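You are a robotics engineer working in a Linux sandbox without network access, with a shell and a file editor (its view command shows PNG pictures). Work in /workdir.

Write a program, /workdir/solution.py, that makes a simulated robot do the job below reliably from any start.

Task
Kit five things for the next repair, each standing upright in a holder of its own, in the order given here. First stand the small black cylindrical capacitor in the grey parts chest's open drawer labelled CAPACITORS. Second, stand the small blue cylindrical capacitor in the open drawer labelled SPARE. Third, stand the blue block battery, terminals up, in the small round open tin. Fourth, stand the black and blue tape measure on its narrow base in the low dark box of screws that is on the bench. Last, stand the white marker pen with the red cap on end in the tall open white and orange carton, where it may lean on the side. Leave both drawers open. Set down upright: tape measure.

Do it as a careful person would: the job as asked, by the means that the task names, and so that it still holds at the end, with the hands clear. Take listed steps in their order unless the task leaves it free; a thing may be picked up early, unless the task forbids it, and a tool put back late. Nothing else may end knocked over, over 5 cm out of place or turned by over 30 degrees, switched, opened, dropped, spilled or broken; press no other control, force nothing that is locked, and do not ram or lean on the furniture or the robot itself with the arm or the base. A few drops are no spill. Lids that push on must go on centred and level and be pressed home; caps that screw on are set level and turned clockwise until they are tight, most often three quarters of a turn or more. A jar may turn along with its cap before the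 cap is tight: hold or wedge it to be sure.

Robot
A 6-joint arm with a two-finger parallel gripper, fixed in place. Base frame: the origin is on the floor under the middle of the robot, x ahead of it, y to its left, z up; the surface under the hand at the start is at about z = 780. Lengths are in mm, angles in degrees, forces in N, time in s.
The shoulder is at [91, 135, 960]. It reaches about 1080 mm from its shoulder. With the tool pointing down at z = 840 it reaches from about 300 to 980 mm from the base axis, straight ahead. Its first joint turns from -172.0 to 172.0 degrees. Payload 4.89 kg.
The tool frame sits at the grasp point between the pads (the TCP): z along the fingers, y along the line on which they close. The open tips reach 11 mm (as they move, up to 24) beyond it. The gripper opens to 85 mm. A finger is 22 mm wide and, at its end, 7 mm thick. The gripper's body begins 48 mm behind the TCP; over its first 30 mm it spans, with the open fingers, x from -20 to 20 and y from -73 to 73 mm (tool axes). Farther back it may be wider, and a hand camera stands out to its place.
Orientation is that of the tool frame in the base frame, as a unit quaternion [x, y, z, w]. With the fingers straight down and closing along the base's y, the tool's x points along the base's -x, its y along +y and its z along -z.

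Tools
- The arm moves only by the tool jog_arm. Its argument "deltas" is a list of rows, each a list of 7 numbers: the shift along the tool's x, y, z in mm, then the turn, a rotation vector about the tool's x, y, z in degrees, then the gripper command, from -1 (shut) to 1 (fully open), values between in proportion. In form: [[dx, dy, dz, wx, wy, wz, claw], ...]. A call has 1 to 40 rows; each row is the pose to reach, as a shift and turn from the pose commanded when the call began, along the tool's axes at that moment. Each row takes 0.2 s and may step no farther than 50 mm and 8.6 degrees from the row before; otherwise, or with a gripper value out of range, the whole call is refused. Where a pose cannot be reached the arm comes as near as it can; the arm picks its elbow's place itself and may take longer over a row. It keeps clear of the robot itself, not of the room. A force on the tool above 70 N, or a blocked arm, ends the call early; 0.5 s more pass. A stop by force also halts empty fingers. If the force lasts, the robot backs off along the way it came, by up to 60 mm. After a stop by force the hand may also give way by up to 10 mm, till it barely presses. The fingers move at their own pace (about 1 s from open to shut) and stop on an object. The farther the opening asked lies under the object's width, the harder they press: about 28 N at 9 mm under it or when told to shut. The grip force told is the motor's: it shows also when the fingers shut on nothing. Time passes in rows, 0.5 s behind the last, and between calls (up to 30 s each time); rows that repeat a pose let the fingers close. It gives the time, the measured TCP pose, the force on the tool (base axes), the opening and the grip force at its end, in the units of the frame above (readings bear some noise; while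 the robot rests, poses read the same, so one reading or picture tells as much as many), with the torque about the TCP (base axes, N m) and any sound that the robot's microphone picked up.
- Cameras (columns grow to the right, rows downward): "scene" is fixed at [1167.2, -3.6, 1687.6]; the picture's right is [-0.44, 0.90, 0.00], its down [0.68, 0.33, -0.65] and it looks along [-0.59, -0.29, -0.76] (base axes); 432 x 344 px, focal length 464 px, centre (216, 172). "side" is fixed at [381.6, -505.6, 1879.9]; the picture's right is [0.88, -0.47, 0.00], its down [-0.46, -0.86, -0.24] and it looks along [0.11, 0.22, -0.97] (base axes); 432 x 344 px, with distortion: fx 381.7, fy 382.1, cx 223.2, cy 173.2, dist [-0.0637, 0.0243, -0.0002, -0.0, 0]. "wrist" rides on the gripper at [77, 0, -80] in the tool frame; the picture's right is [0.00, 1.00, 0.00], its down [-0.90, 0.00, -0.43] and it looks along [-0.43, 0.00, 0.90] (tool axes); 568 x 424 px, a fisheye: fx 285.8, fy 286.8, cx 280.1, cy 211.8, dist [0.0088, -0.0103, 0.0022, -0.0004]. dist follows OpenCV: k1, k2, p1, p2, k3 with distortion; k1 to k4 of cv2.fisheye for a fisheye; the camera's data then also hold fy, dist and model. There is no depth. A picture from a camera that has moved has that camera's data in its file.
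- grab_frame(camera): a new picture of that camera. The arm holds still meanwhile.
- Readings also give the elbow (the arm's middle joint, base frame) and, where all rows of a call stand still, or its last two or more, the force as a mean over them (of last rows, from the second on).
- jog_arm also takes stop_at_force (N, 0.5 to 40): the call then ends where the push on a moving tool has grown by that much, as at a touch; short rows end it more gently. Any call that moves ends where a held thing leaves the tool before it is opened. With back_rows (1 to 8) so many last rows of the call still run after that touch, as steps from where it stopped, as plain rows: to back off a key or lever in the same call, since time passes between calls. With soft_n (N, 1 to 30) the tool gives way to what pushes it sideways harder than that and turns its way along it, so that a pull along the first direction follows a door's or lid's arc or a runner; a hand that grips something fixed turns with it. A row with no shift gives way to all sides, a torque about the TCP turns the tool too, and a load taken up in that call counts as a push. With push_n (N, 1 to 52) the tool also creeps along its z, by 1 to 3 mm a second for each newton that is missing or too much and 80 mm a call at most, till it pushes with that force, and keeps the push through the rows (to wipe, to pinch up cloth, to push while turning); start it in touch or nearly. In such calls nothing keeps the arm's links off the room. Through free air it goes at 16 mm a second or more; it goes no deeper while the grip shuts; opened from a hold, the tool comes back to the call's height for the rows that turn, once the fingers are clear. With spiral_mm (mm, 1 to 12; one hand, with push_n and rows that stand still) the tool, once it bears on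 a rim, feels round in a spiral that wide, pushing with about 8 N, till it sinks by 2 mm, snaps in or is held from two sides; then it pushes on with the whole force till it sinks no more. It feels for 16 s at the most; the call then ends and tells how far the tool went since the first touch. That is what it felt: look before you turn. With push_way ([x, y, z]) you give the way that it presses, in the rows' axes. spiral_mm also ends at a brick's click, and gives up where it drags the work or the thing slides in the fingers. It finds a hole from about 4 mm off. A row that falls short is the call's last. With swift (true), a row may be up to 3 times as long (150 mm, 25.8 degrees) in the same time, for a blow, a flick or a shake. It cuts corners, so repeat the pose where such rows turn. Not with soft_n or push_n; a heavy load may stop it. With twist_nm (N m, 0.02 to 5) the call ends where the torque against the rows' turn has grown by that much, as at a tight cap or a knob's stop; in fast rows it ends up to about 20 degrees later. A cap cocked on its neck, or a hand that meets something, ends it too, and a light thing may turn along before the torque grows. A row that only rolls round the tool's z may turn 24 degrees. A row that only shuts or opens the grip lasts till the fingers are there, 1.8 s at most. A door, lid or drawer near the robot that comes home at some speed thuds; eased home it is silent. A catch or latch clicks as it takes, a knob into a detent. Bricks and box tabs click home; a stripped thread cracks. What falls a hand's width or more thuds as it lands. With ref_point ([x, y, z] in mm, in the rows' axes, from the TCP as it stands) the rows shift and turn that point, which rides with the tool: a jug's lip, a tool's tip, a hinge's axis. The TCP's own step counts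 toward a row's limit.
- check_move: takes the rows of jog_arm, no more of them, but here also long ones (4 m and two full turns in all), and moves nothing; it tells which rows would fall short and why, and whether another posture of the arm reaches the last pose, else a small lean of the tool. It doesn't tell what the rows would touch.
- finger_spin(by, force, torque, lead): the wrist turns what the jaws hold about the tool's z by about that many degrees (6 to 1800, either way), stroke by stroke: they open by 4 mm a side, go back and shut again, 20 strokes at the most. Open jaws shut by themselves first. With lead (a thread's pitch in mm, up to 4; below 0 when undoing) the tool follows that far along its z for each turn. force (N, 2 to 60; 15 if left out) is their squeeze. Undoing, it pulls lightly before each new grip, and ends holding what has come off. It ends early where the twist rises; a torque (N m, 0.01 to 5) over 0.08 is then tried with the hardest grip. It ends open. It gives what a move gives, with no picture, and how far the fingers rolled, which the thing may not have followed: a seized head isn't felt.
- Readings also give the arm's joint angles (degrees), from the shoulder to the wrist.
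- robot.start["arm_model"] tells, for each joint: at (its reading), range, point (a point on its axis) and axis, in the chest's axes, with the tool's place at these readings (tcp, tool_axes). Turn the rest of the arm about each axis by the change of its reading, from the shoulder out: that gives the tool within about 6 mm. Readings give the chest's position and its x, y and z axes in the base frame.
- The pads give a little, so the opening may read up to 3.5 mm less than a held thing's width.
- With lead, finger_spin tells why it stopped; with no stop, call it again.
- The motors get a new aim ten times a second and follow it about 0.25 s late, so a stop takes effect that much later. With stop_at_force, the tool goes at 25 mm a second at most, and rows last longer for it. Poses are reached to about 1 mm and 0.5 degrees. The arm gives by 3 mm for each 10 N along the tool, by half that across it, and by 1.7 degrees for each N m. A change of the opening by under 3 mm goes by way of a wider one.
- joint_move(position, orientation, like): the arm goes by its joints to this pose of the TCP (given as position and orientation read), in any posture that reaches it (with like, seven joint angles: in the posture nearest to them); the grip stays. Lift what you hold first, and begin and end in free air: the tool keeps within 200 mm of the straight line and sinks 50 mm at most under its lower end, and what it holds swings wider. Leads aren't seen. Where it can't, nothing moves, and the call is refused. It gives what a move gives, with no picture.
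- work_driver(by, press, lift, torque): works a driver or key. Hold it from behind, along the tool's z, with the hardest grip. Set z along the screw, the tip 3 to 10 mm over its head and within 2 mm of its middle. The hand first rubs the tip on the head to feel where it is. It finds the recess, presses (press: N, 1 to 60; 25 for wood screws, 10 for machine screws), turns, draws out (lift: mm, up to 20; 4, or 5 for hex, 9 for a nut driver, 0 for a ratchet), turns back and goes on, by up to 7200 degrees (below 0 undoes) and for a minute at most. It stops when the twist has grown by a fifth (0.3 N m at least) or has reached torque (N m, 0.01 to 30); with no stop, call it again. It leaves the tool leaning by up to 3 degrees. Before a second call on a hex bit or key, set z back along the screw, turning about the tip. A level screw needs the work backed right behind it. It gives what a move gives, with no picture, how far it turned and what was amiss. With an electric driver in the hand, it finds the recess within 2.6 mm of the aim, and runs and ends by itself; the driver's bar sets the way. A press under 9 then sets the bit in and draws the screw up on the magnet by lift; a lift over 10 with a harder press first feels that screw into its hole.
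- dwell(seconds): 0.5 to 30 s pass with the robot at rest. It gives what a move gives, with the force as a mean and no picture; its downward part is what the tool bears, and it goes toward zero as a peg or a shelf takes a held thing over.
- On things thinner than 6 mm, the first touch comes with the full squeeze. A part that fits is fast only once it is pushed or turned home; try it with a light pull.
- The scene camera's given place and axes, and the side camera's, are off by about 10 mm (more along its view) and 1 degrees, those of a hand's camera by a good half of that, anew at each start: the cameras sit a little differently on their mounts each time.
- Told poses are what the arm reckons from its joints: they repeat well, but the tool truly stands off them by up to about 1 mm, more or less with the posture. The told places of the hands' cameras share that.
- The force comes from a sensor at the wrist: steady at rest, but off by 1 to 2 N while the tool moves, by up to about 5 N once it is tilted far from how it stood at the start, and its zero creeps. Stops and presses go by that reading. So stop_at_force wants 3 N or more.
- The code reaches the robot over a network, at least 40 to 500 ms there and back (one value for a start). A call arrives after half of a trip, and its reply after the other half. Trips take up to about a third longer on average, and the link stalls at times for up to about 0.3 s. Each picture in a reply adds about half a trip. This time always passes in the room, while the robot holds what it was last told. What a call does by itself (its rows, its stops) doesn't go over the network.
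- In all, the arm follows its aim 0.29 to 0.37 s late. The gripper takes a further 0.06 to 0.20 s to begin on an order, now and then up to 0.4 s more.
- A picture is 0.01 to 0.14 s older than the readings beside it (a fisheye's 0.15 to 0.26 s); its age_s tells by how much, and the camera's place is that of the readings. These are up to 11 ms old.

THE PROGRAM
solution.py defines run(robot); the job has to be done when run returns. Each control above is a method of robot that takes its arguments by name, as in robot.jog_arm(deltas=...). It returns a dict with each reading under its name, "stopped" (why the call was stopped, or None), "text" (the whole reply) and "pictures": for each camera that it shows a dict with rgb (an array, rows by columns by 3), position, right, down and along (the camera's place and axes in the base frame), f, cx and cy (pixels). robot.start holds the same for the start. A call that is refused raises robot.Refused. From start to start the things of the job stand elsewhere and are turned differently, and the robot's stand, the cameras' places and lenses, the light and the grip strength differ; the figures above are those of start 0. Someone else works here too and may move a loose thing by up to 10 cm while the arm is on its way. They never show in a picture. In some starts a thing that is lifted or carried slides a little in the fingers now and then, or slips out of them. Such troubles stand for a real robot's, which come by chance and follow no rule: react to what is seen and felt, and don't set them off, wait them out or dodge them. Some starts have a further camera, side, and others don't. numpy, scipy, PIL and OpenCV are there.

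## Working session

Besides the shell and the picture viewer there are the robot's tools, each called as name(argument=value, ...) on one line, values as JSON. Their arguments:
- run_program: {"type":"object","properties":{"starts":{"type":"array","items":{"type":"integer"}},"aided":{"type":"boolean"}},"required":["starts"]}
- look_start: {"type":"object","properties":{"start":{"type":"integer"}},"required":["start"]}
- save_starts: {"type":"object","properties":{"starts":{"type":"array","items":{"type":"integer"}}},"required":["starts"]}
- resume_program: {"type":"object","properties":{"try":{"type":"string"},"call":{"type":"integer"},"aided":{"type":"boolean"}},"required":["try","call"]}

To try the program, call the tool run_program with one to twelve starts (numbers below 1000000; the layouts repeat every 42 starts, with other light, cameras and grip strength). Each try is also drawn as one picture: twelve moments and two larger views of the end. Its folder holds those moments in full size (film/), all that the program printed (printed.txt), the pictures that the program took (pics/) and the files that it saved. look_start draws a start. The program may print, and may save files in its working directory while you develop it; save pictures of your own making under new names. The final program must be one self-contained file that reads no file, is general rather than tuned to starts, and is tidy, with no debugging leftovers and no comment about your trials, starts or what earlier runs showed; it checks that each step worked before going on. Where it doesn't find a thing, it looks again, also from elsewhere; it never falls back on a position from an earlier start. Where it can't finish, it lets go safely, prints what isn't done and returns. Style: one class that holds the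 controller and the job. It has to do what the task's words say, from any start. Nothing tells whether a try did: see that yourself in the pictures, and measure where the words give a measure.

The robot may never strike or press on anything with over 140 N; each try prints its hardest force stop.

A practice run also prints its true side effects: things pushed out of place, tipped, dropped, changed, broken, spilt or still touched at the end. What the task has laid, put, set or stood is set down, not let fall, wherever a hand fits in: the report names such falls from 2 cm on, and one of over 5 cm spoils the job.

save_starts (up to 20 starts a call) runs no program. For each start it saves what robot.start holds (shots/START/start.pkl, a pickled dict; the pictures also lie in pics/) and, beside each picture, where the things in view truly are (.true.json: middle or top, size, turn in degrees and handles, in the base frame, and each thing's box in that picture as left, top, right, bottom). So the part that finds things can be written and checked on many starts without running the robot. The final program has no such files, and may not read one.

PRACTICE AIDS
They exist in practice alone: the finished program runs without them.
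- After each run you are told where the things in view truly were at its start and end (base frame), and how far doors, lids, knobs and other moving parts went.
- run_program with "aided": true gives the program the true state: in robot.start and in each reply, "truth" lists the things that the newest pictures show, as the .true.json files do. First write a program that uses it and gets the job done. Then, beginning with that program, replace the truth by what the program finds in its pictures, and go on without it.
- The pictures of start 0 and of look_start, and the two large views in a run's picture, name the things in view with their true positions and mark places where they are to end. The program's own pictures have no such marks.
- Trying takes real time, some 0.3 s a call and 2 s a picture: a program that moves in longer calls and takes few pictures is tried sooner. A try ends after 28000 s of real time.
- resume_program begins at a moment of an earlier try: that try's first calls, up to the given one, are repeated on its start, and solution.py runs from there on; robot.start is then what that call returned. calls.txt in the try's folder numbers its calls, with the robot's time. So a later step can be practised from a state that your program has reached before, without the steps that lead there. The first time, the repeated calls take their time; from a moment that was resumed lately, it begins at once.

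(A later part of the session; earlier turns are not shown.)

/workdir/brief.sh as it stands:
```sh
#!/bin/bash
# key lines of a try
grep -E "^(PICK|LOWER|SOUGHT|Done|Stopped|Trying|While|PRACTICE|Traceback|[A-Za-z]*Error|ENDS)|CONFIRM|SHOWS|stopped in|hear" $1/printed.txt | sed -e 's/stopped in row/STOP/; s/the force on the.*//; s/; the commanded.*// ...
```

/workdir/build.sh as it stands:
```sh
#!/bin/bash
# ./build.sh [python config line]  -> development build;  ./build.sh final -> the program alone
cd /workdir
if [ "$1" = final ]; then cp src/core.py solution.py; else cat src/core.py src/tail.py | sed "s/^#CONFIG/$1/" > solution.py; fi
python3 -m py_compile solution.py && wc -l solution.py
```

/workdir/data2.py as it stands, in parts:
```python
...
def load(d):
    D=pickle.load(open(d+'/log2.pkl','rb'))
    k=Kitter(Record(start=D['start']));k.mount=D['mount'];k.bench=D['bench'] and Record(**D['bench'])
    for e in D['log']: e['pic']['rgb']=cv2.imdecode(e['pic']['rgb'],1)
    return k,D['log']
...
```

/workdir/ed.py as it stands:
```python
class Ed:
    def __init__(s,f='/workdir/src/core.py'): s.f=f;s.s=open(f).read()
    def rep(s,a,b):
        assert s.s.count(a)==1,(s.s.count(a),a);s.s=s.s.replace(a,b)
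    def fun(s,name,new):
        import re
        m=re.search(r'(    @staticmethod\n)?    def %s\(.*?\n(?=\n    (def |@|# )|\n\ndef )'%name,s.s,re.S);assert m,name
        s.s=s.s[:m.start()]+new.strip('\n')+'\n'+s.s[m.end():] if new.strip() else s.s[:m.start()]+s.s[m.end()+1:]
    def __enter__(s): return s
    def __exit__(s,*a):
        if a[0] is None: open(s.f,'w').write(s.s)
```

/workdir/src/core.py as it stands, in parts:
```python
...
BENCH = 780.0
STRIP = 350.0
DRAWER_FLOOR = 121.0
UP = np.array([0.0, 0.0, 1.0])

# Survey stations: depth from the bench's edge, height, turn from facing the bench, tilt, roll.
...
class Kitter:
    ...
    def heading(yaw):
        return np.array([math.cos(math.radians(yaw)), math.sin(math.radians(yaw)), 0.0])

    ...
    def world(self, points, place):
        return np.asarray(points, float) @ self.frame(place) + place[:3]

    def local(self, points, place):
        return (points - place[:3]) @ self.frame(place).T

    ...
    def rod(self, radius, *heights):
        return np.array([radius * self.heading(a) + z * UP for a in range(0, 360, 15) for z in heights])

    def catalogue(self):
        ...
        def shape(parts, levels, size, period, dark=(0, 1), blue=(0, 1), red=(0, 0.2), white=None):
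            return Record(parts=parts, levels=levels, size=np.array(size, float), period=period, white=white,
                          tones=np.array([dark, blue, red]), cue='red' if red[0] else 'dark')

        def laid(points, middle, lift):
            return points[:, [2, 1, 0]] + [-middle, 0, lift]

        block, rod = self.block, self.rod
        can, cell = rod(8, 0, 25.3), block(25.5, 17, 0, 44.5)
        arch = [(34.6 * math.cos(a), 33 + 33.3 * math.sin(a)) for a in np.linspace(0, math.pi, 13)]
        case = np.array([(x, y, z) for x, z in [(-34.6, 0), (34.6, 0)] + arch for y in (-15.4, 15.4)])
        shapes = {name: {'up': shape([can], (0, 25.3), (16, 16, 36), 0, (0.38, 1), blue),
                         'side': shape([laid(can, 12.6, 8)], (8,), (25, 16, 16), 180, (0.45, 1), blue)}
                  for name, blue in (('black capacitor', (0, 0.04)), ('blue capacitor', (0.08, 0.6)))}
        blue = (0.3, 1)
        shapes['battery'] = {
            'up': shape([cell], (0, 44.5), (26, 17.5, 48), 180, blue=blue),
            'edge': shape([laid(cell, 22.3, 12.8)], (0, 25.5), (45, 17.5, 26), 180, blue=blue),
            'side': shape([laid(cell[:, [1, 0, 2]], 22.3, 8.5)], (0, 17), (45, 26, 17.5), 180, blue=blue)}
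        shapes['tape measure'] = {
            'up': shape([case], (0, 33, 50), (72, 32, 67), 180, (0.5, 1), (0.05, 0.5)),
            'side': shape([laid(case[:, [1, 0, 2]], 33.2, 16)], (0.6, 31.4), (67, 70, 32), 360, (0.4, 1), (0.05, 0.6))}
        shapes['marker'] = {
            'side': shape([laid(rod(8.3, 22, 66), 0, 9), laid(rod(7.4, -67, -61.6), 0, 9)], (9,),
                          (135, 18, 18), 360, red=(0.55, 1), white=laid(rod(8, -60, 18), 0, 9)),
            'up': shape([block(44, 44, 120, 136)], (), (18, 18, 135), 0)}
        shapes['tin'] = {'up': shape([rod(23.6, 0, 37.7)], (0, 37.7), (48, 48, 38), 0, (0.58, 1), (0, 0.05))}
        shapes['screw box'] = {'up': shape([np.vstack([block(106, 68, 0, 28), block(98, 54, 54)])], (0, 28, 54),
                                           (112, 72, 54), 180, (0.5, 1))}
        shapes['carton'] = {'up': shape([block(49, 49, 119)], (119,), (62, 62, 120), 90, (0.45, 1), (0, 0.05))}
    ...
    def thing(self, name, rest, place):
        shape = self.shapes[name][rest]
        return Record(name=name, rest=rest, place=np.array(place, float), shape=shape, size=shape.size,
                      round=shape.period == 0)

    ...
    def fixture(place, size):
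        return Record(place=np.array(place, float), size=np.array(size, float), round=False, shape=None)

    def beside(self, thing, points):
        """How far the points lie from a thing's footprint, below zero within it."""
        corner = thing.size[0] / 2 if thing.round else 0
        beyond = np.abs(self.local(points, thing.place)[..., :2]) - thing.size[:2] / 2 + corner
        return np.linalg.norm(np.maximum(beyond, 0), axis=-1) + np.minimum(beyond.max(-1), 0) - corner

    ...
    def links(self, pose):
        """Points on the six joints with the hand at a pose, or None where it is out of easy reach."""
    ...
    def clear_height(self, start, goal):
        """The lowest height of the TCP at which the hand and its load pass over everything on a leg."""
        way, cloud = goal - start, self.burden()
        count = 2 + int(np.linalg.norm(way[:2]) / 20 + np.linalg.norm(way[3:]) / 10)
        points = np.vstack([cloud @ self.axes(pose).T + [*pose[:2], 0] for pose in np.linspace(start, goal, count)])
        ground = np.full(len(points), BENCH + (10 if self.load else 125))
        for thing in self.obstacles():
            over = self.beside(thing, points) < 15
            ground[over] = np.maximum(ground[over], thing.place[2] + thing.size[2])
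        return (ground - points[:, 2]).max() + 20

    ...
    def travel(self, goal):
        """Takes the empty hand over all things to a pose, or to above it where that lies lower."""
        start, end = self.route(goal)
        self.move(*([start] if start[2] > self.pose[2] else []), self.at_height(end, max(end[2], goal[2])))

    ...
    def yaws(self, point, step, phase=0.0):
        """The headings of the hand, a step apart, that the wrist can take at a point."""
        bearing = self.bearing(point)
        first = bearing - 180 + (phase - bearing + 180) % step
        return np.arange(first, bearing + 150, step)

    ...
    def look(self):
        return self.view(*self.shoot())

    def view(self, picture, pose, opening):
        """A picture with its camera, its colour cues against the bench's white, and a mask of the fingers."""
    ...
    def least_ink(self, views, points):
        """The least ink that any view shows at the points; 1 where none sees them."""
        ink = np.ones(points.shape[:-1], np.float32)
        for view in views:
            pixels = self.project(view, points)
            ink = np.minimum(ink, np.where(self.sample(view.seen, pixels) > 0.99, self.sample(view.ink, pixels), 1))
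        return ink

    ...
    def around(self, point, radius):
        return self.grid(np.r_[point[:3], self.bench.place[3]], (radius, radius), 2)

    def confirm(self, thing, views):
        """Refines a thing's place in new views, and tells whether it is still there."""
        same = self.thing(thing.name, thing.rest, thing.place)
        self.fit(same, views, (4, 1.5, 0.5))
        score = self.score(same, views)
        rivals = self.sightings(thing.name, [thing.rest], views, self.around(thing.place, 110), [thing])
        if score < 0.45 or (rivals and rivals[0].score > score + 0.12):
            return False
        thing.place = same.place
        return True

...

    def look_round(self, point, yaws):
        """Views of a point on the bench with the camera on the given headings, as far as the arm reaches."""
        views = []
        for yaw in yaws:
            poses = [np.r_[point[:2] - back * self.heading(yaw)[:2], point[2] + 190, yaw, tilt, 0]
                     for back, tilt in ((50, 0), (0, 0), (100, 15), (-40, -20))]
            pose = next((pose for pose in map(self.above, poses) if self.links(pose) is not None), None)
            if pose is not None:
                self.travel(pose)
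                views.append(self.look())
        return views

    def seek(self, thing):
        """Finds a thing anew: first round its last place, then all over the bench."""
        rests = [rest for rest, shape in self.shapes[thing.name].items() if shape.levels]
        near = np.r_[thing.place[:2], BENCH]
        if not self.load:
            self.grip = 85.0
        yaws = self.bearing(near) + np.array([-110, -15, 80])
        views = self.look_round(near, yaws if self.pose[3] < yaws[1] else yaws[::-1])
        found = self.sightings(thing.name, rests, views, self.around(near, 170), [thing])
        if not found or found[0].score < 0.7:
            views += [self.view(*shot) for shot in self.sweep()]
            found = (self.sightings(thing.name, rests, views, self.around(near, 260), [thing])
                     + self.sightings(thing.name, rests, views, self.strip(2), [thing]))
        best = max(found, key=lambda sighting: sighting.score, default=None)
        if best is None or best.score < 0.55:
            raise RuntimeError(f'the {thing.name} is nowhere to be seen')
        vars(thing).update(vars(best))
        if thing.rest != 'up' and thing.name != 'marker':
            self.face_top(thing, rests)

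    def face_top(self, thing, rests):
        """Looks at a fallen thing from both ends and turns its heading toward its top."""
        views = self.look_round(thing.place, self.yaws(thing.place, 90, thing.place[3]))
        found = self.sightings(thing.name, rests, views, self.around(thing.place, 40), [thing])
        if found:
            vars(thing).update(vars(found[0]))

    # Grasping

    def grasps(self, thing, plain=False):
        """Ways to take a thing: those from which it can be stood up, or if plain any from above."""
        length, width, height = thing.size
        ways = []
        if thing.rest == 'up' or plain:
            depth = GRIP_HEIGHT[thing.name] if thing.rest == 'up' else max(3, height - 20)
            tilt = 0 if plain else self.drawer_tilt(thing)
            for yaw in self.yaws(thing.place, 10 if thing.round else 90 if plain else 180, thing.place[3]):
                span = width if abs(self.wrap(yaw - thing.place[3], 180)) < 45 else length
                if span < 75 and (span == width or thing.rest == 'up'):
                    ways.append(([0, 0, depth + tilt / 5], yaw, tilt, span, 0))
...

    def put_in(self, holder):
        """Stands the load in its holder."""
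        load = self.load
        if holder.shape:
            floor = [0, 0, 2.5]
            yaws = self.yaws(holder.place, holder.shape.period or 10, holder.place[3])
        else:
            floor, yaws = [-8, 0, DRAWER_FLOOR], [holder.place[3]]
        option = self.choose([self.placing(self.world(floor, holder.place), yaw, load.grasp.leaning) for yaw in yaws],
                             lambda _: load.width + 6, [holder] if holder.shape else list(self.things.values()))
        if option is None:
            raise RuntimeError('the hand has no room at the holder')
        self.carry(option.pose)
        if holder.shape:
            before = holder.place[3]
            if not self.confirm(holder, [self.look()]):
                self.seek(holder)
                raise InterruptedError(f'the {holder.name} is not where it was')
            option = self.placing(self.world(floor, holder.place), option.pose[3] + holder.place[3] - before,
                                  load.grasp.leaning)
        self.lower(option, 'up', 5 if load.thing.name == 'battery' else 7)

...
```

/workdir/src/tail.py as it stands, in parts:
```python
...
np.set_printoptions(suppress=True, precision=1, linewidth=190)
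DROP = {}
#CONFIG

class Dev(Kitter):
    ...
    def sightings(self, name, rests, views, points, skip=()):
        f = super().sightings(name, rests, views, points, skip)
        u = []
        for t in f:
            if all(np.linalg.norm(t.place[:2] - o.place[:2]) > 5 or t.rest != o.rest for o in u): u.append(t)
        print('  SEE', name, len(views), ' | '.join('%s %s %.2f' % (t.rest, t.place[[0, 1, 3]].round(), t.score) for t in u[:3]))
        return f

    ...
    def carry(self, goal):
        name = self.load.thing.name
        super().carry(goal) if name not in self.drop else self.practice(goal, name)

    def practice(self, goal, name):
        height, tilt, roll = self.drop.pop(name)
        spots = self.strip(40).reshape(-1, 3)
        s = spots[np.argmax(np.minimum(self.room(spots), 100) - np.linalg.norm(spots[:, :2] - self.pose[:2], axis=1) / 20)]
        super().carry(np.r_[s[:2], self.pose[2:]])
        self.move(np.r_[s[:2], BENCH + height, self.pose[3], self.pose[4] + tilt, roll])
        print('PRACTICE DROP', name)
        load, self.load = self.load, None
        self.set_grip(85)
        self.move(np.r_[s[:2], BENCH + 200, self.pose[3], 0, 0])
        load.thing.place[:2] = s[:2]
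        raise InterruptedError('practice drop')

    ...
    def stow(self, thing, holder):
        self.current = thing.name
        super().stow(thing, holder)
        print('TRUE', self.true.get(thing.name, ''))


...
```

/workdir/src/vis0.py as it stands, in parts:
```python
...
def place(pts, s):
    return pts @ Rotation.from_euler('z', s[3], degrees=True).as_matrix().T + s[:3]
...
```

View /workdir/v/a.png

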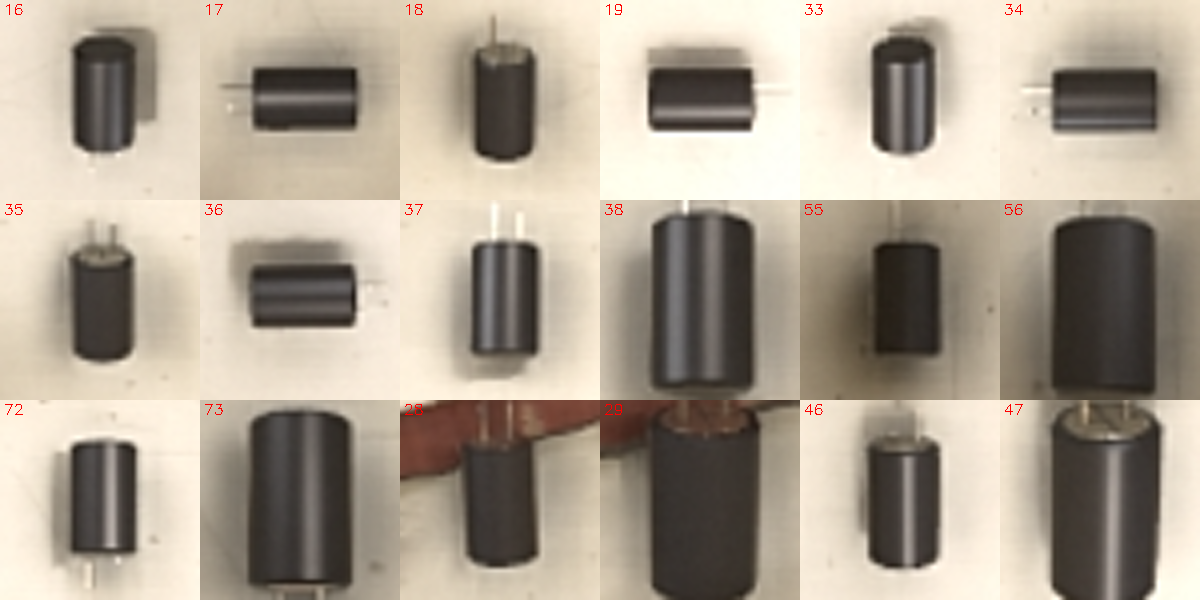

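```bash
cd /workdir; cat > e1.py <<'EOF'
from ed import Ed
with Ed() as e:
    e.rep("""        case = np.array([(x, y, z) for x, z in [(-34.6, 0), (34.6, 0)] + arch for y in (-15.4, 15.4)])
""","""        case = np.vstack([[(x, y, z) for x, z in [(-34.6, 0), (34.6, 0)] + arch for y in (-15, 15)],
                          rod(26.5, -18.6, 18.6)[:, [0, 2, 1]] + 33 * UP])
""")
    e.rep("33.2, 16)], (0.6, 31.4), (67, 70, 32)","33.2, 16)], (1, 31), (67, 70, 32)")
    e.rep("""                      round=shape.period == 0)""","""                      round=shape.period == 0, doubt=0)""")
    e.rep("round=False, shape=None)","round=False, shape=None, doubt=0)")
    e.rep("over = self.beside(thing, points) < 15\n","over = self.beside(thing, points) < 15 + thing.doubt\n")
    e.rep("""        near = np.r_[thing.place[:2], BENCH]
        if not self.load:""","""        near = np.r_[thing.place[:2], BENCH]
        thing.doubt = STRAY
        if not self.load:""")
    e.rep("DRAWER_FLOOR = 121.0\n","DRAWER_FLOOR = 121.0\nSTRAY = 105.0\n")
    e.rep("""        thing.place = same.place
        return True""","""        thing.place, thing.doubt = same.place, 0
        return True""")
    e.rep("""            floor = [0, 0, 2.5]
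""","""            floor, holder.doubt = [0, 0, 2.5], STRAY
""")
    e.fun('face_top','''
    def face_top(self, thing, rests):
        """Looks at a fallen thing from all sides and turns its heading toward its top, which is the paler end."""
        views = self.look_round(thing.place, self.yaws(thing.place, 90, thing.place[3]), 130)
        found = self.sightings(thing.name, rests, views, self.around(thing.place, 40), [thing])
        if found:
            vars(thing).update(vars(found[0]))
        if thing.shape.period == 180 and self.end_ink(thing, views, 1) > self.end_ink(thing, views, -1):
            thing.place[3] += 180

    def end_ink(self, thing, views, end):
        """The mean ink on one end face of a lying thing, from the views that face it."""
        length, width, height = thing.size
        across, up = np.meshgrid(*[np.linspace(-0.3, 0.3, 9)] * 2)
        face = self.world(np.dstack([0 * up + end * length / 2, across * width, (up + 0.5) * height]), thing.place)
        inks = [self.least_ink([view], face).mean() for view in views
                if end * self.local(view.eye, thing.place)[0] > length / 2 + 0.3 * (view.eye[2] - thing.place[2])]
        return np.mean(inks) if inks else 0.6
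''')
    e.fun('look_round','''
    def look_round(self, point, yaws, back=50):
        """Views of a point on the bench with the camera on the given headings, as far as the arm reaches."""
        views = []
        for yaw in yaws:
            poses = [np.r_[point[:2] - off * self.heading(yaw)[:2], point[2] + 190 - off / 3, yaw, tilt, 0]
                     for off, tilt in ((back, back / 9), (50, 0), (0, 0), (100, 15), (-40, -20))]
            pose = next((pose for pose in map(self.above, poses) if self.links(pose) is not None), None)
            if pose is not None:
                self.travel(pose)
                views.append(self.look())
        return views
''')
with Ed('/workdir/src/tail.py') as e:
    e.rep("DROP = {}\n","DROP, ONLY = {}, None\n")
    e.fun('carry','''
    def put_in(self, holder):
        name = self.load.thing.name
        self.practice(None, name) if self.drop.get(name) else super().put_in(holder)

    def end_ink(self, thing, views, end):
        s = super().end_ink(thing, views, end); print('  END', thing.name, thing.rest, end, '%.2f' % s); return s
''')
    e.rep("self.drop.pop(name)","self.drop[name].pop(0)")
    e.rep("super().carry(np.r_","self.carry(np.r_")
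    e.rep("""        self.current = thing.name
""","""        self.current = thing.name
        if ONLY and thing.name not in ONLY: return
""")
EOF
python3 e1.py; sed -i 's/CONFIRM|SHOWS/CONFIRM|SHOWS| END /' brief.sh
./build.sh "DROP = {'blue capacitor': [(50,45,0)], 'battery': [(75,0,40),(75,55,0)], 'tape measure': [(90,0,40)]}; ONLY = list(DROP)"
```

```text
1108 solution.py
```

run_program(starts=[2,3], aided=true)

```text
start 2: the program ran to its end; ended at 676 s after 283 calls; force stops 0; side effects: bulb box was pushed out of place; picture: runs/009_start2/film.png
truly, at the start (base frame, mm): capacitor middle [587.0, -172.0, 798.0], turned -59.0 degrees; capacitors drawer top [764.0, -537.0, 900.0], turned -135.0 degrees; capacitor middle [348.0, -276.0, 798.0], turned 178.0 degrees; spare drawer top [629.0, -672.0, 900.0], turned -135.0 degrees; block battery middle [632.0, -52.0, 804.0], turned 13.0 degrees; small tin middle [465.0, -412.0, 799.0], turned 170.0 degrees; tape measure middle [405.0, -178.0, 813.0], turned 23.0 degrees; box of wood screws middle [508.0, -259.0, 806.0], turned 51.0 degrees; marker pen middle [743.0, 152.0, 789.0], turned -106.0 degrees; light bulb box middle [682.0, -146.0, 839.0], turned -116.0 degrees; wooden stand middle [1882.0, 661.0, 415.0], turned -76.0 degrees
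truly, at the end (base frame, mm): capacitor middle [587.0, -172.0, 798.0], turned -59.0 degrees; capacitors drawer top [764.0, -537.0, 900.0], turned -135.0 degrees; capacitor middle [623.0, -666.0, 919.0], turned -135.0 degrees; spare drawer top [629.0, -672.0, 900.0], turned -135.0 degrees; block battery middle [465.0, -413.0, 806.0], turned -144.0 degrees; small tin middle [464.0, -412.0, 799.0], turned 170.0 degrees; tape measure middle [510.0, -262.0, 816.0], turned 51.0 degrees; box of wood screws middle [509.0, -260.0, 806.0], turned 51.0 degrees; marker pen middle [743.0, 152.0, 789.0], turned -106.0 degrees; light bulb box middle [708.0, -121.0, 839.0], turned -149.0 degrees; charging plug middle [687.0, -401.0, 784.0], turned 150.0 degrees; right bench drawer middle [570.0, -252.0, 666.0], slid to 0.0 (shut 0.0, open 300.0); mobile phone middle [647.0, -470.0, 784.0], turned 150.0 degrees; paint brush middle [486.0, -549.0, 787.0], turned -47.0 degrees; iron cord middle [843.0, -292.0, 788.0]; capacitors drawer middle [775.0, -548.0, 913.0], slid to 105.0 (shut 0.0, open 105.0)
truly, parts that move: air heat knob turns from 0 (shut) to 270 (open) degrees: 0 at the start, 0 to 0 on the way, 0 at the end; air flow knob turns from 0 (shut) to 270 (open) degrees: 135 at the start, 135 to 135 on the way, 135 at the end; iron heat knob turns from 0 (shut) to 270 (open) degrees: 0 at the start, 0 to 0 on the way, 0 at the end; alcohol spray bottle trigger turns from 0 (shut) to 20 (open) degrees: -0 at the start, -0 to -0 on the way, -0 at the end; right bench drawer slides from 0 (shut) to 300 (open) mm: 0 at the start, 0 to 0 on the way, 0 at the end; capacitors drawer slides from 0 (shut) to 105 (open) mm: 105 at the start, 105 to 105 on the way, 105 at the end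; spare drawer slides from 0 (shut) to 105 (open) mm: 105 at the start, 105 to 105 on the way, 105 at the end; cells drawer slides from 0 (shut) to 105 (open) mm: 0 at the start, 0 to 0 on the way, 0 at the end
                                                                                                                                                                                                                                                                                                                                                                                                                                                                                                                                                                                                                                                                                                                                                                                                                                                                                                                                                                                                                                                                                                                                                                                                                                                                                                                                                                                                                                                                                                                                                                                                                                                                                                                                                                                                                                                                                                                                                                                                                                                                                                                                                                                                                                                                             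                                                                                                                                                                                                                                                                                                                     .

start 3: the program ran to its end; ended at 852 s after 354 calls; force stops 0; side effects: none; picture: runs/009_start3/film.png
truly, at the start (base frame, mm): capacitor middle [312.0, -337.0, 798.0], turned 166.0 degrees; capacitors drawer top [693.0, -537.0, 900.0], turned -135.0 degrees; capacitor middle [378.0, -495.0, 798.0], turned -1.0 degrees; spare drawer top [559.0, -672.0, 900.0], turned -135.0 degrees; block battery middle [465.0, -195.0, 804.0], turned -52.0 degrees; small tin middle [288.0, -223.0, 799.0], turned 117.0 degrees; tape measure middle [360.0, -173.0, 813.0], turned 68.0 degrees; box of wood screws middle [374.0, -395.0, 806.0], turned -134.0 degrees; marker pen middle [777.0, 220.0, 789.0], turned -6.0 degrees; light bulb box middle [615.0, -76.0, 839.0], turned 170.0 degrees; wooden stand middle [1811.0, 661.0, 415.0], turned -76.0 degrees; capacitors drawer middle [704.0, -548.0, 913.0], slid to 105.0 (shut 0.0, open 105.0); mobile phone middle [576.0, -470.0, 784.0], turned 150.0 degrees; spare drawer middle [569.0, -683.0, 913.0], slid to 105.0 (shut 0.0, open 105.0); paint brush middle [481.0, -551.0, 787.0], turned -47.0 degrees; charging plug middle [616.0, -401.0, 784.0], turned 150.0 degrees
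truly, at the end (base frame, mm): capacitor middle [312.0, -337.0, 798.0], turned 166.0 degrees; capacitors drawer top [693.0, -537.0, 900.0], turned -135.0 degrees; capacitor middle [553.0, -665.0, 919.0], turned -166.0 degrees; spare drawer top [559.0, -672.0, 900.0], turned -135.0 degrees; block battery middle [291.0, -223.0, 806.0], turned -55.0 degrees; small tin middle [289.0, -222.0, 799.0], turned 118.0 degrees; tape measure middle [378.0, -396.0, 816.0], turned 46.0 degrees; box of wood screws middle [375.0, -396.0, 806.0], turned -134.0 degrees; marker pen middle [777.0, 220.0, 789.0], turned -6.0 degrees; light bulb box middle [566.0, -33.0, 839.0], turned 166.0 degrees; paint brush middle [481.0, -551.0, 787.0], turned -47.0 degrees; mobile phone middle [576.0, -470.0, 784.0], turned 150.0 degrees; charging plug middle [616.0, -401.0, 784.0], turned 150.0 degrees; right bench drawer middle [499.0, -252.0, 666.0], slid to 0.0 (shut 0.0, open 300.0); spare drawer middle [569.0, -683.0, 913.0], slid to 105.0 (shut 0.0, open 105.0); capacitors drawer middle [704.0, -548.0, 913.0], slid to 105.0 (shut 0.0, open 105.0)
truly, parts that move: capacitors drawer slides from 0 (shut) to 105 (open) mm: 105 at the start, 105 to 105 on the way, 105 at the end; spare drawer slides from 0 (shut) to 105 (open) mm: 105 at the start, 105 to 105 on the way, 105 at the end; cells drawer slides from 0 (shut) to 105 (open) mm: 0 at the start, 0 to 0 on the way, 0 at the end; air heat knob turns from 0 (shut) to 270 (open) degrees: 0 at the start, 0 to 0 on the way, 0 at the end; air flow knob turns from 0 (shut) to 270 (open) degrees: 135 at the start, 135 to 135 on the way, 135 at the end; iron heat knob turns from 0 (shut) to 270 (open) degrees: 0 at the start, 0 to 0 on the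 way, 0 at the end; alcohol spray bottle trigger turns from 0 (shut) to 20 (open) degrees: -0 at the start, -0 to -0 on the way, -0 at the end; right bench drawer slides from 0 (shut) to 300 (open) mm: 0 at the start, 0 to 0 on the way, 0 at the end
                                                                                                                                                                                                                                                                                                                                                                                                                                                                                                                                                                                                                                                                                                                                                                                                                                                                                                                                                                                                                                                                                                                                                                                                                                                                                                                                                                                                                                                                                                                                                                                                                                                                                                                                                                                                                                                                                                                                                                                                                                                                                                                                                                                                                                      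                                                                                                                                                                                                                                                                                                                                                            .
```

```bash
cd /workdir; ./brief.sh runs/009_start2 150; echo; ./brief.sh runs/009_start3 110 | grep -v "CONFIRM.*True 0.9"
```

```text
Done: black capacitor in CAPACITORS.
PICK blue capacitor up [ 347.7 -275.5 809.5 -44.5 0. 0. ] 36.0 gap 18.9
 CONFIRM blue capacitor True 1.00 by [0. 0.4 0. ] ERR [-0.3 0.9] 0.0 tilt 0
 CONFIRM blue capacitor True 0.98 by [0. 0.6 0. ] ERR [-0.3 1.5] 0.0 tilt 0
PRACTICE DROP blue capacitor
Trying again: practice drop.
 END blue capacitor side 1 0.79
 END blue capacitor side -1 0.56
SOUGHT blue capacitor side [767. -9.5 780. 129.3] 0.80 ERR [ 2. -2.5] 89.3 tilt 90 {'name': 'capacitor', 'centre': [765.0, -7.0, 788.0], 'size': [16.0
PICK blue capacitor side [756.4 3.5 805.7 129.3 -52. 0. ] 36.0 gap 15.1
 CONFIRM blue capacitor True 1.00 by [ 0.4 -1.4 0. ] ERR [ 2.4 -3.9] 89.3 tilt 90
 CONFIRM blue capacitor True 0.98 by [-0.2 0.2 1.5] ERR [ 2.1 -3.6] -89.2 tilt 90
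LOWER blue capacitor [762.7 -15.8 809.4 120. 38. 0. ]
 t151.8 lower creep [763. -15.8 828.4 120.2 38.1 0. ] off [0.1 0.3 5. ] F [1.1, -0.3, 1.6] w 15.6 STOP 4: 
Trying again: the blue capacitor did not come down on its place.
LOWER blue capacitor [762.7 -15.8 809.4 120. 38. 0. ]
 t160.2 lower creep [762.4 -15.7 828. 119.6 37.9 -0.2] off [-0.3 0.1 4.6] F [0.7, 0.4, 1.7] w 15.6 STOP 4: 
Trying again: the blue capacitor did not come down on its place.
LOWER blue capacitor [762.7 -15.8 809.4 120. 38. 0. ]
 t168.8 lower creep [762.6 -15.9 826.1 120.2 38.1 0.6] off [-0.2 -0.2 2.7] F [1.1, 0.0, 1.7] w 15.6 STOP 4: 
SOUGHT blue capacitor up [756.6 1.7 780. -44.5] 0.99 ERR [-0.4 -0.3] 0.0 tilt 0 {'name': 'capacitor', 'centre': [757.0, 2.0, 798.0], 'size': [16.0, 16
PICK blue capacitor up [756.6 1.7 809.5 -44.5 0. 0. ] 36.0 gap 56.0
 CONFIRM blue capacitor True 1.00 by [0. 0.4 0. ] ERR [-0.4 0.1] 0.0 tilt 0
 CONFIRM blue capacitor True 0.96 by [0.4 0.4 0. ] ERR [0. 0.5] 0.0 tilt 0
LOWER blue capacitor [ 623.7 -665. 930.7 -45.1 0. 0. ]
 t229.5 lower creep [ 622.6 -664.8 931.3 -44.8 0.2 0.2] off [-0.5 0.1 8.6] F [0.8, 0.1, 1.0] w 16.1 STOP 15: 
Done: blue capacitor in SPARE.
PICK battery up [631.1 -52.1 834.4 14.3 0. 0. ] 37.5 gap 1.8
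 CONFIRM battery True 0.91 by [0. 0. 0.] ERR [-0.9 -0.1] 1.3 tilt 0
 CONFIRM battery True 0.91 by [-0.4 0. 0. ] ERR [-1.3 -0.1] 1.3 tilt 0
PRACTICE DROP battery
Trying again: practice drop.
SOUGHT battery up [793.3 -51.5 780. 17.6] 0.95 ERR [0.3 0.5] -4.4 tilt 0 {'name': 'block battery', 'centre': [793.0, -52.0, 804.0], 'size': [26.0, 18.
PICK battery up [793.3 -51.5 834.4 17.6 0. 0. ] 37.5 gap 18.3
 CONFIRM battery True 0.88 by [-1.6 -0.4 5. ] ERR [-1.3 0.1] 0.7 tilt 0
 CONFIRM battery True 0.90 by [-0.1 0.1 0. ] ERR [-1.4 0.2] 0.7 tilt 0
PRACTICE DROP battery
Trying again: practice drop.
 END battery side 1 0.88
 END battery side -1 0.78
SOUGHT battery side [860.8 -83.3 780. 252.7] 0.92 ERR [-0.2 1.7] 88.7 tilt 90 {'name': 'block battery', 'centre': [861.0, -85.0, 789.0], 'size': [26.0
PICK battery side [ 860.8 -83.3 807. -107.3 0. 0. ] 46.0 gap 61.8
 CONFIRM battery True 0.99 by [1. 0. 2.2] ERR [0.8 1.7] -89.1 tilt 90
 CONFIRM battery True 0.99 by [ 0. 0.4 -0.8] ERR [0.8 2.1] -89.9 tilt 90
LOWER battery [753.6 -0.1 807.1 -60. 0. 0. ]
 t390.4 lower creep [754.2 -0.1 807.4 -60.3 0.2 0.1] off [ 0.4 -0.2 8.3] F [0.6, 0.8, 1.4] w 26.5 STOP 15: 
 END battery side 1 0.71
 END battery side -1 0.68
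SOUGHT battery side [755.4 -2.7 780. 300.2] 0.96 ERR [-0.6 -0.7] -89.8 tilt 90 {'name': 'block battery', 'centre': [756.0, -2.0, 789.0], 'size': [26.0
PICK battery side [762.3 -14.5 805.5 -59.8 -52. 0. ] 46.0 gap 3.4
 CONFIRM battery True 0.94 by [-1.1 3. -0.3] ERR [-1.8 2.3] 89.9 tilt 90
 CONFIRM battery True 0.55 by [ 0.8 -0.5 0. ] ERR [-1. 1.8] 89.9 tilt 90
LOWER battery [745.3 14.5 816.5 -60. 38. 0. ]
 t472.7 lower creep [745.5 14.7 816.2 -60. 38.5 -0.1] off [0.2 0.2 7.7] F [-0.5, 2.2, -1.2] w 26.5 STOP 17: 
SOUGHT battery up [757.4 -6.9 780. 33.5] 0.97 ERR [-0.6 1.1] 3.5 tilt 0 {'name': 'block battery', 'centre': [758.0, -8.0, 804.0], 'size': [26.0, 18.0,
PICK battery up [757.4 -6.9 834.4 33.5 0. 0. ] 37.5 gap 29.1
 CONFIRM battery True 0.95 by [ 0. -0.4 -3.7] ERR [-0.6 0.7] -0.2 tilt 0
 CONFIRM battery True 0.96 by [-0.8 -0.2 0.9] ERR [-1.4 0.4] 0.7 tilt 0
 CONFIRM tin True 0.91 by [-1.6 -0.6 0. ] ERR [-1. 0.] 0.0 tilt 0
LOWER battery [ 464.1 -411.9 836.9 35.5 0. 0. ]
 t531.8 lower creep [ 464.7 -412.2 836.2 35.7 0.1 -0.1] off [ 0.4 -0.1 7.3] F [-0.1, 0.3, 0.4] w 17.7 STOP 16: 
 SHOWS blue 0.684
Done: battery in tin.
PICK tape measure up [ 405. -178.1 844.6 23.3 0. 0. ] 52.0 gap 37.6
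 CONFIRM tape measure True 0.83 by [-0.4 0.6 0. ] ERR [-0.4 0.5] 0.3 tilt 0
 CONFIRM tape measure True 0.78 by [0. 0. 0.] ERR [-0.4 0.5] 0.3 tilt 0
Trying again: the tape measure slipped out of the fingers.
 t560.0 stow creep [ 404.4 -177.2 873.9 23.3 -0.2 0.2] off [ -0. 0.3 -26.1] F [-0.1, 0.2, 0.7] w 0.0 STOP 3: the held thing left the tool; th 
SOUGHT tape measure up [ 412.8 -189.1 780. 22. ] 0.92 ERR [-0.2 0.9] 0.0 tilt 1 {'name': 'tape measure', 'centre': [413.0, -190.0, 813.0], 'size': [72
PICK tape measure up [ 412.8 -189.1 844.6 22. 0. 0. ] 52.0 gap 29.3
 CONFIRM tape measure True 0.85 by [-0.6 -0.6 0. ] ERR [-0.8 0.3] 0.0 tilt 1
 CONFIRM tape measure True 0.78 by [0.4 0.4 0. ] ERR [-0.4 0.7] 0.0 tilt 1
PRACTICE DROP tape measure
Trying again: practice drop.
SOUGHT tape measure up [796. -53. 780. 28.4] 0.88 ERR [-1. 1.] 2.4 tilt 1 {'name': 'tape measure', 'centre': [797.0, -54.0, 813.0], 'size': [72.0, 32.
PICK tape measure up [796. -53. 844.6 28.4 0. 0. ] 52.0 gap 12.6
 CONFIRM tape measure True 0.82 by [ 0. -0.4 -2. ] ERR [-1. 0.6] 0.4 tilt 1
 CONFIRM tape measure True 0.75 by [ 0.4 0.1 -0.5] ERR [-0.6 0.7] -0.1 tilt 1
 CONFIRM screw box True 0.73 by [ 2.2 -1.2 -0.1] ERR [ 1.6 -1.5] -0.0 tilt 0
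LOWER tape measure [ 509.2 -261. 847.6 51. 0. 0. ]
 t666.1 lower creep [ 508.8 -261.7 848.4 50.9 0.1 0. ] off [-0.1 -0.2 8.8] F [0.2, 0.0, -1.8] w 32.0 STOP 14: 
 SHOWS blue 0.114
Done: tape measure in screw box.
Done: marker in carton.

Done: black capacitor in CAPACITORS.
PICK blue capacitor up [ 377.2 -495.2 809.5 -45. 0. 0. ] 36.0 gap 21.0
 CONFIRM blue capacitor True 1.00 by [0.6 0.4 0. ] ERR [-0.2 0.2] 0.0 tilt 0
PRACTICE DROP blue capacitor
Trying again: practice drop.
 END blue capacitor side 1 0.78
 END blue capacitor side -1 0.55
SOUGHT blue capacitor side [726.3 53.2 780. 130.2] 1.00 ERR [ 3.3 -3.8] 89.2 tilt 90 {'name': 'capacitor', 'ce
PICK blue capacitor side [715.5 66. 805.7 130.2 -52. 0. ] 36.0 gap 50.9
 CONFIRM blue capacitor True 1.00 by [ 0. -1.4 1.5] ERR [ 3.3 -5.1] -89.4 tilt 90
LOWER blue capacitor [734.8 64.7 809.6 120. 38. 0. ]
 t155.9 lower creep [735.1 64.3 809.7 119.9 38.1 -0.2] off [ 0. -0.3 8.1] F [0.3, -0.9, 3.0] w 16.0 STOP 15: 
SOUGHT blue capacitor up [726.3 80.3 780. -45. ] 1.00 ERR [0.3 0.3] 0.0 tilt 0 {'name': 'capacitor', 'centre':
PICK blue capacitor up [726.3 80.3 809.5 -45. 0. 0. ] 36.0 gap 78.1
 t198.4 carry move [722. 75.2 948.3 -44.6 -0.5 0.2] off [169.1 740.8 -42. ] F [-0.1, 0.2, -0.7] w 0.0 STOP 10:
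Trying again: the blue capacitor slipped out of the fingers.
SOUGHT blue capacitor up [730.5 94.9 780. -45. ] 1.00 ERR [ 0.5 -0.1] 0.0 tilt 0 {'name': 'capacitor', 'centre
PICK blue capacitor up [730.5 94.9 809.5 -45. 0. 0. ] 36.0 gap 68.3
 CONFIRM blue capacitor True 1.00 by [0.4 0.4 0. ] ERR [0.9 0.3] 0.0 tilt 0
 t247.3 carry move [ 503.1 -440.6 991.8 -44.8 -0.1 0. ] off [-49.6 224.8 0.9] F [-0.4, -0.5, 0.3] w 0.0 STOP 1
Trying again: the blue capacitor slipped out of the fingers.
 END blue capacitor side 1 0.78
 END blue capacitor side -1 0.80
SOUGHT blue capacitor side [ 539.6 -387.5 780. 109.1] 0.91 ERR [ 1.6 -5.5] -87.9 tilt 91 {'name': 'capacitor',
PICK blue capacitor side [ 539.6 -387.5 807.5 -70.9 0. 0. ] 36.0 gap 40.0
 CONFIRM blue capacitor True 0.75 by [0. 1. 0.] ERR [ 2.3 -3.6] -88.9 tilt 91
LOWER blue capacitor [ 471.4 -287.3 807.2 -150. 0. 0. ]
 t319.1 lower creep [ 471.7 -287.4 807.2 -150.1 0.1 -0.1] off [ 0.3 -0.2 8. ] F [0.2, -1.0, 1.3] w 15.6 STOP 1
 END blue capacitor side 1 0.64
 END blue capacitor side -1 0.78
SOUGHT blue capacitor side [ 470.6 -288.1 780. 28.2] 1.00 ERR [-4.4 -2.1] 88.2 tilt 90 {'name': 'capacitor', '
PICK blue capacitor side [ 485.4 -280.2 805.7 28.2 -52. 0. ] 36.0 gap 16.9
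 CONFIRM blue capacitor True 0.62 by [-1.4 0. 1.5] ERR [-5.8 -2.1] 89.6 tilt 90
 CONFIRM blue capacitor True 0.85 by [0.4 0.6 1. ] ERR [-5.4 -1.5] -89.4 tilt 90
LOWER blue capacitor [ 547.3 -217.9 809.4 60. 38. 0. ]
 t390.8 lower creep [ 547. -218.2 809.5 60.2 38. 0. ] off [-0.2 -0.4 8.1] F [2.0, -2.5, 2.5] w 15.6 STOP 15: 
SOUGHT blue capacitor up [ 556.1 -202.1 780. -45. ] 1.00 ERR [ 0.1 -0.1] 0.0 tilt 0 {'name': 'capacitor', 'cen
PICK blue capacitor up [ 556.1 -202.1 809.5 -45. 0. 0. ] 36.0 gap 38.5
 CONFIRM blue capacitor True 1.00 by [0. 0.6 0. ] ERR [0.1 0.5] 0.0 tilt 0
LOWER blue capacitor [ 552.9 -665.5 930.3 -44.8 0. 0. ]
 t447.9 lower creep [ 552.6 -664.6 930.7 -45.2 0.3 0.2] off [-0.2 0.5 8.4] F [1.0, -1.1, 1.5] w 16.0 STOP 16: 
Done: blue capacitor in SPARE.
PICK battery up [ 464.9 -194.8 834.4 -49.6 0. 0. ] 37.5 gap 46.1
 t480.4 carry move [ 477.6 -177.4 974.9 -50.9 0. 0.1] off [-219.9 -229.4 110.2] F [0.4, 0.1, 0.0] w 0.0 STOP 1
Trying again: the battery slipped out of the fingers.
SOUGHT battery up [ 466.8 -195.1 780. -49.6] 0.98 ERR [ 0.8 -0.1] 1.4 tilt 0 {'name': 'block battery', 'centre
PICK battery up [ 466.8 -195.1 834.4 -49.6 0. 0. ] 37.5 gap 48.0
PRACTICE DROP battery
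Trying again: practice drop.
 END battery edge 1 0.75
 END battery edge -1 0.67
SOUGHT battery edge [698.8 50.9 780. 135. ] 0.98 ERR [ 1.8 -2.1] 15.0 tilt 90 {'name': 'block battery', 'centr
PICK battery edge [688.9 60.8 805.7 135. -52. 0. ] 37.5 gap 64.6
LOWER battery [703.9 41.2 816.6 120. 38. 0. ]
 t607.6 lower creep [703.9 41. 818.6 120.2 37.8 0.1] off [ 0.2 0.1 10. ] F [-0.1, -1.0, 3.9] w 17.6 STOP 14: 
SOUGHT battery up [697.5 51.5 780. 116.6] 0.97 ERR [-0.5 -0.5] -3.4 tilt 0 {'name': 'block battery', 'centre':
PICK battery up [697.5 51.5 834.4 -63.4 0. 0. ] 37.5 gap 53.2
 CONFIRM tin True 0.86 by [0.6 1.4 0. ] ERR [1.1 1.1] 0.0 tilt 0
LOWER battery [ 289.1 -222. 837.5 -55. 0. 0. ]
 t666.7 lower creep [ 289.3 -222.8 836.2 -54.9 0.1 -0.1] off [ 0.1 -0.5 6.7] F [0.4, -0.4, 1.7] w 17.6 STOP 16
 SHOWS blue 0.731
Done: battery in tin.
PICK tape measure up [ 360. -172.4 844.6 -112.5 0. 0. ] 52.0 gap 37.4
 CONFIRM tape measure True 1.00 by [ 0.6 -1. -0.2] ERR [ 0.7 -0.4] -0.6 tilt 1
PRACTICE DROP tape measure
Trying again: practice drop.
SOUGHT tape measure side [628.4 82.8 780. 158.1] 0.84 ERR [0.4 0.8] 90.1 tilt 90 {'name': 'tape measure', 'cen
PICK tape measure side [623.5 84.7 800.8 158.1 -52. 0. ] 85 gap 63.6
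 CONFIRM tape measure True 0.83 by [-0.6 0. -0.4] ERR [ 0.4 -0.6] 90.3 tilt 90
LOWER tape measure [730.1 77.6 818.6 150. 38. 0. ]
 t781.2 lower creep [729.8 77.6 819. 150.2 37.9 -0.1] off [-0.4 -0.2 8.4] F [-0.2, 0.0, -0.2] w 72.0 STOP 15: 
SOUGHT tape measure up [726. 80.8 780. 60.4] 0.86 ERR [-0. 0.8] -0.6 tilt 1 {'name': 'tape measure', 'centre':
PICK tape measure up [ 726. 80.8 844.6 -119.6 0. 0. ] 52.0 gap 95.1
 CONFIRM tape measure True 1.00 by [ 0.6 -1. 0. ] ERR [ 0.6 -0.2] -0.6 tilt 1
 CONFIRM screw box True 0.79 by [ 2.4 -2.2 -0.5] ERR [ 2.8 -1.3] 0.1 tilt 0
LOWER tape measure [ 376.8 -396.3 847.1 -133.9 0. 0. ]
 t841.4 lower creep [ 377. -396.3 848.2 -133.9 -0.2 0.4] off [-0.2 -0.1 9.1] F [0.8, -0.9, -1.6] w 32.0 STOP 1
 SHOWS blue 0.165
Done: tape measure in screw box.
Done: marker in carton.
```

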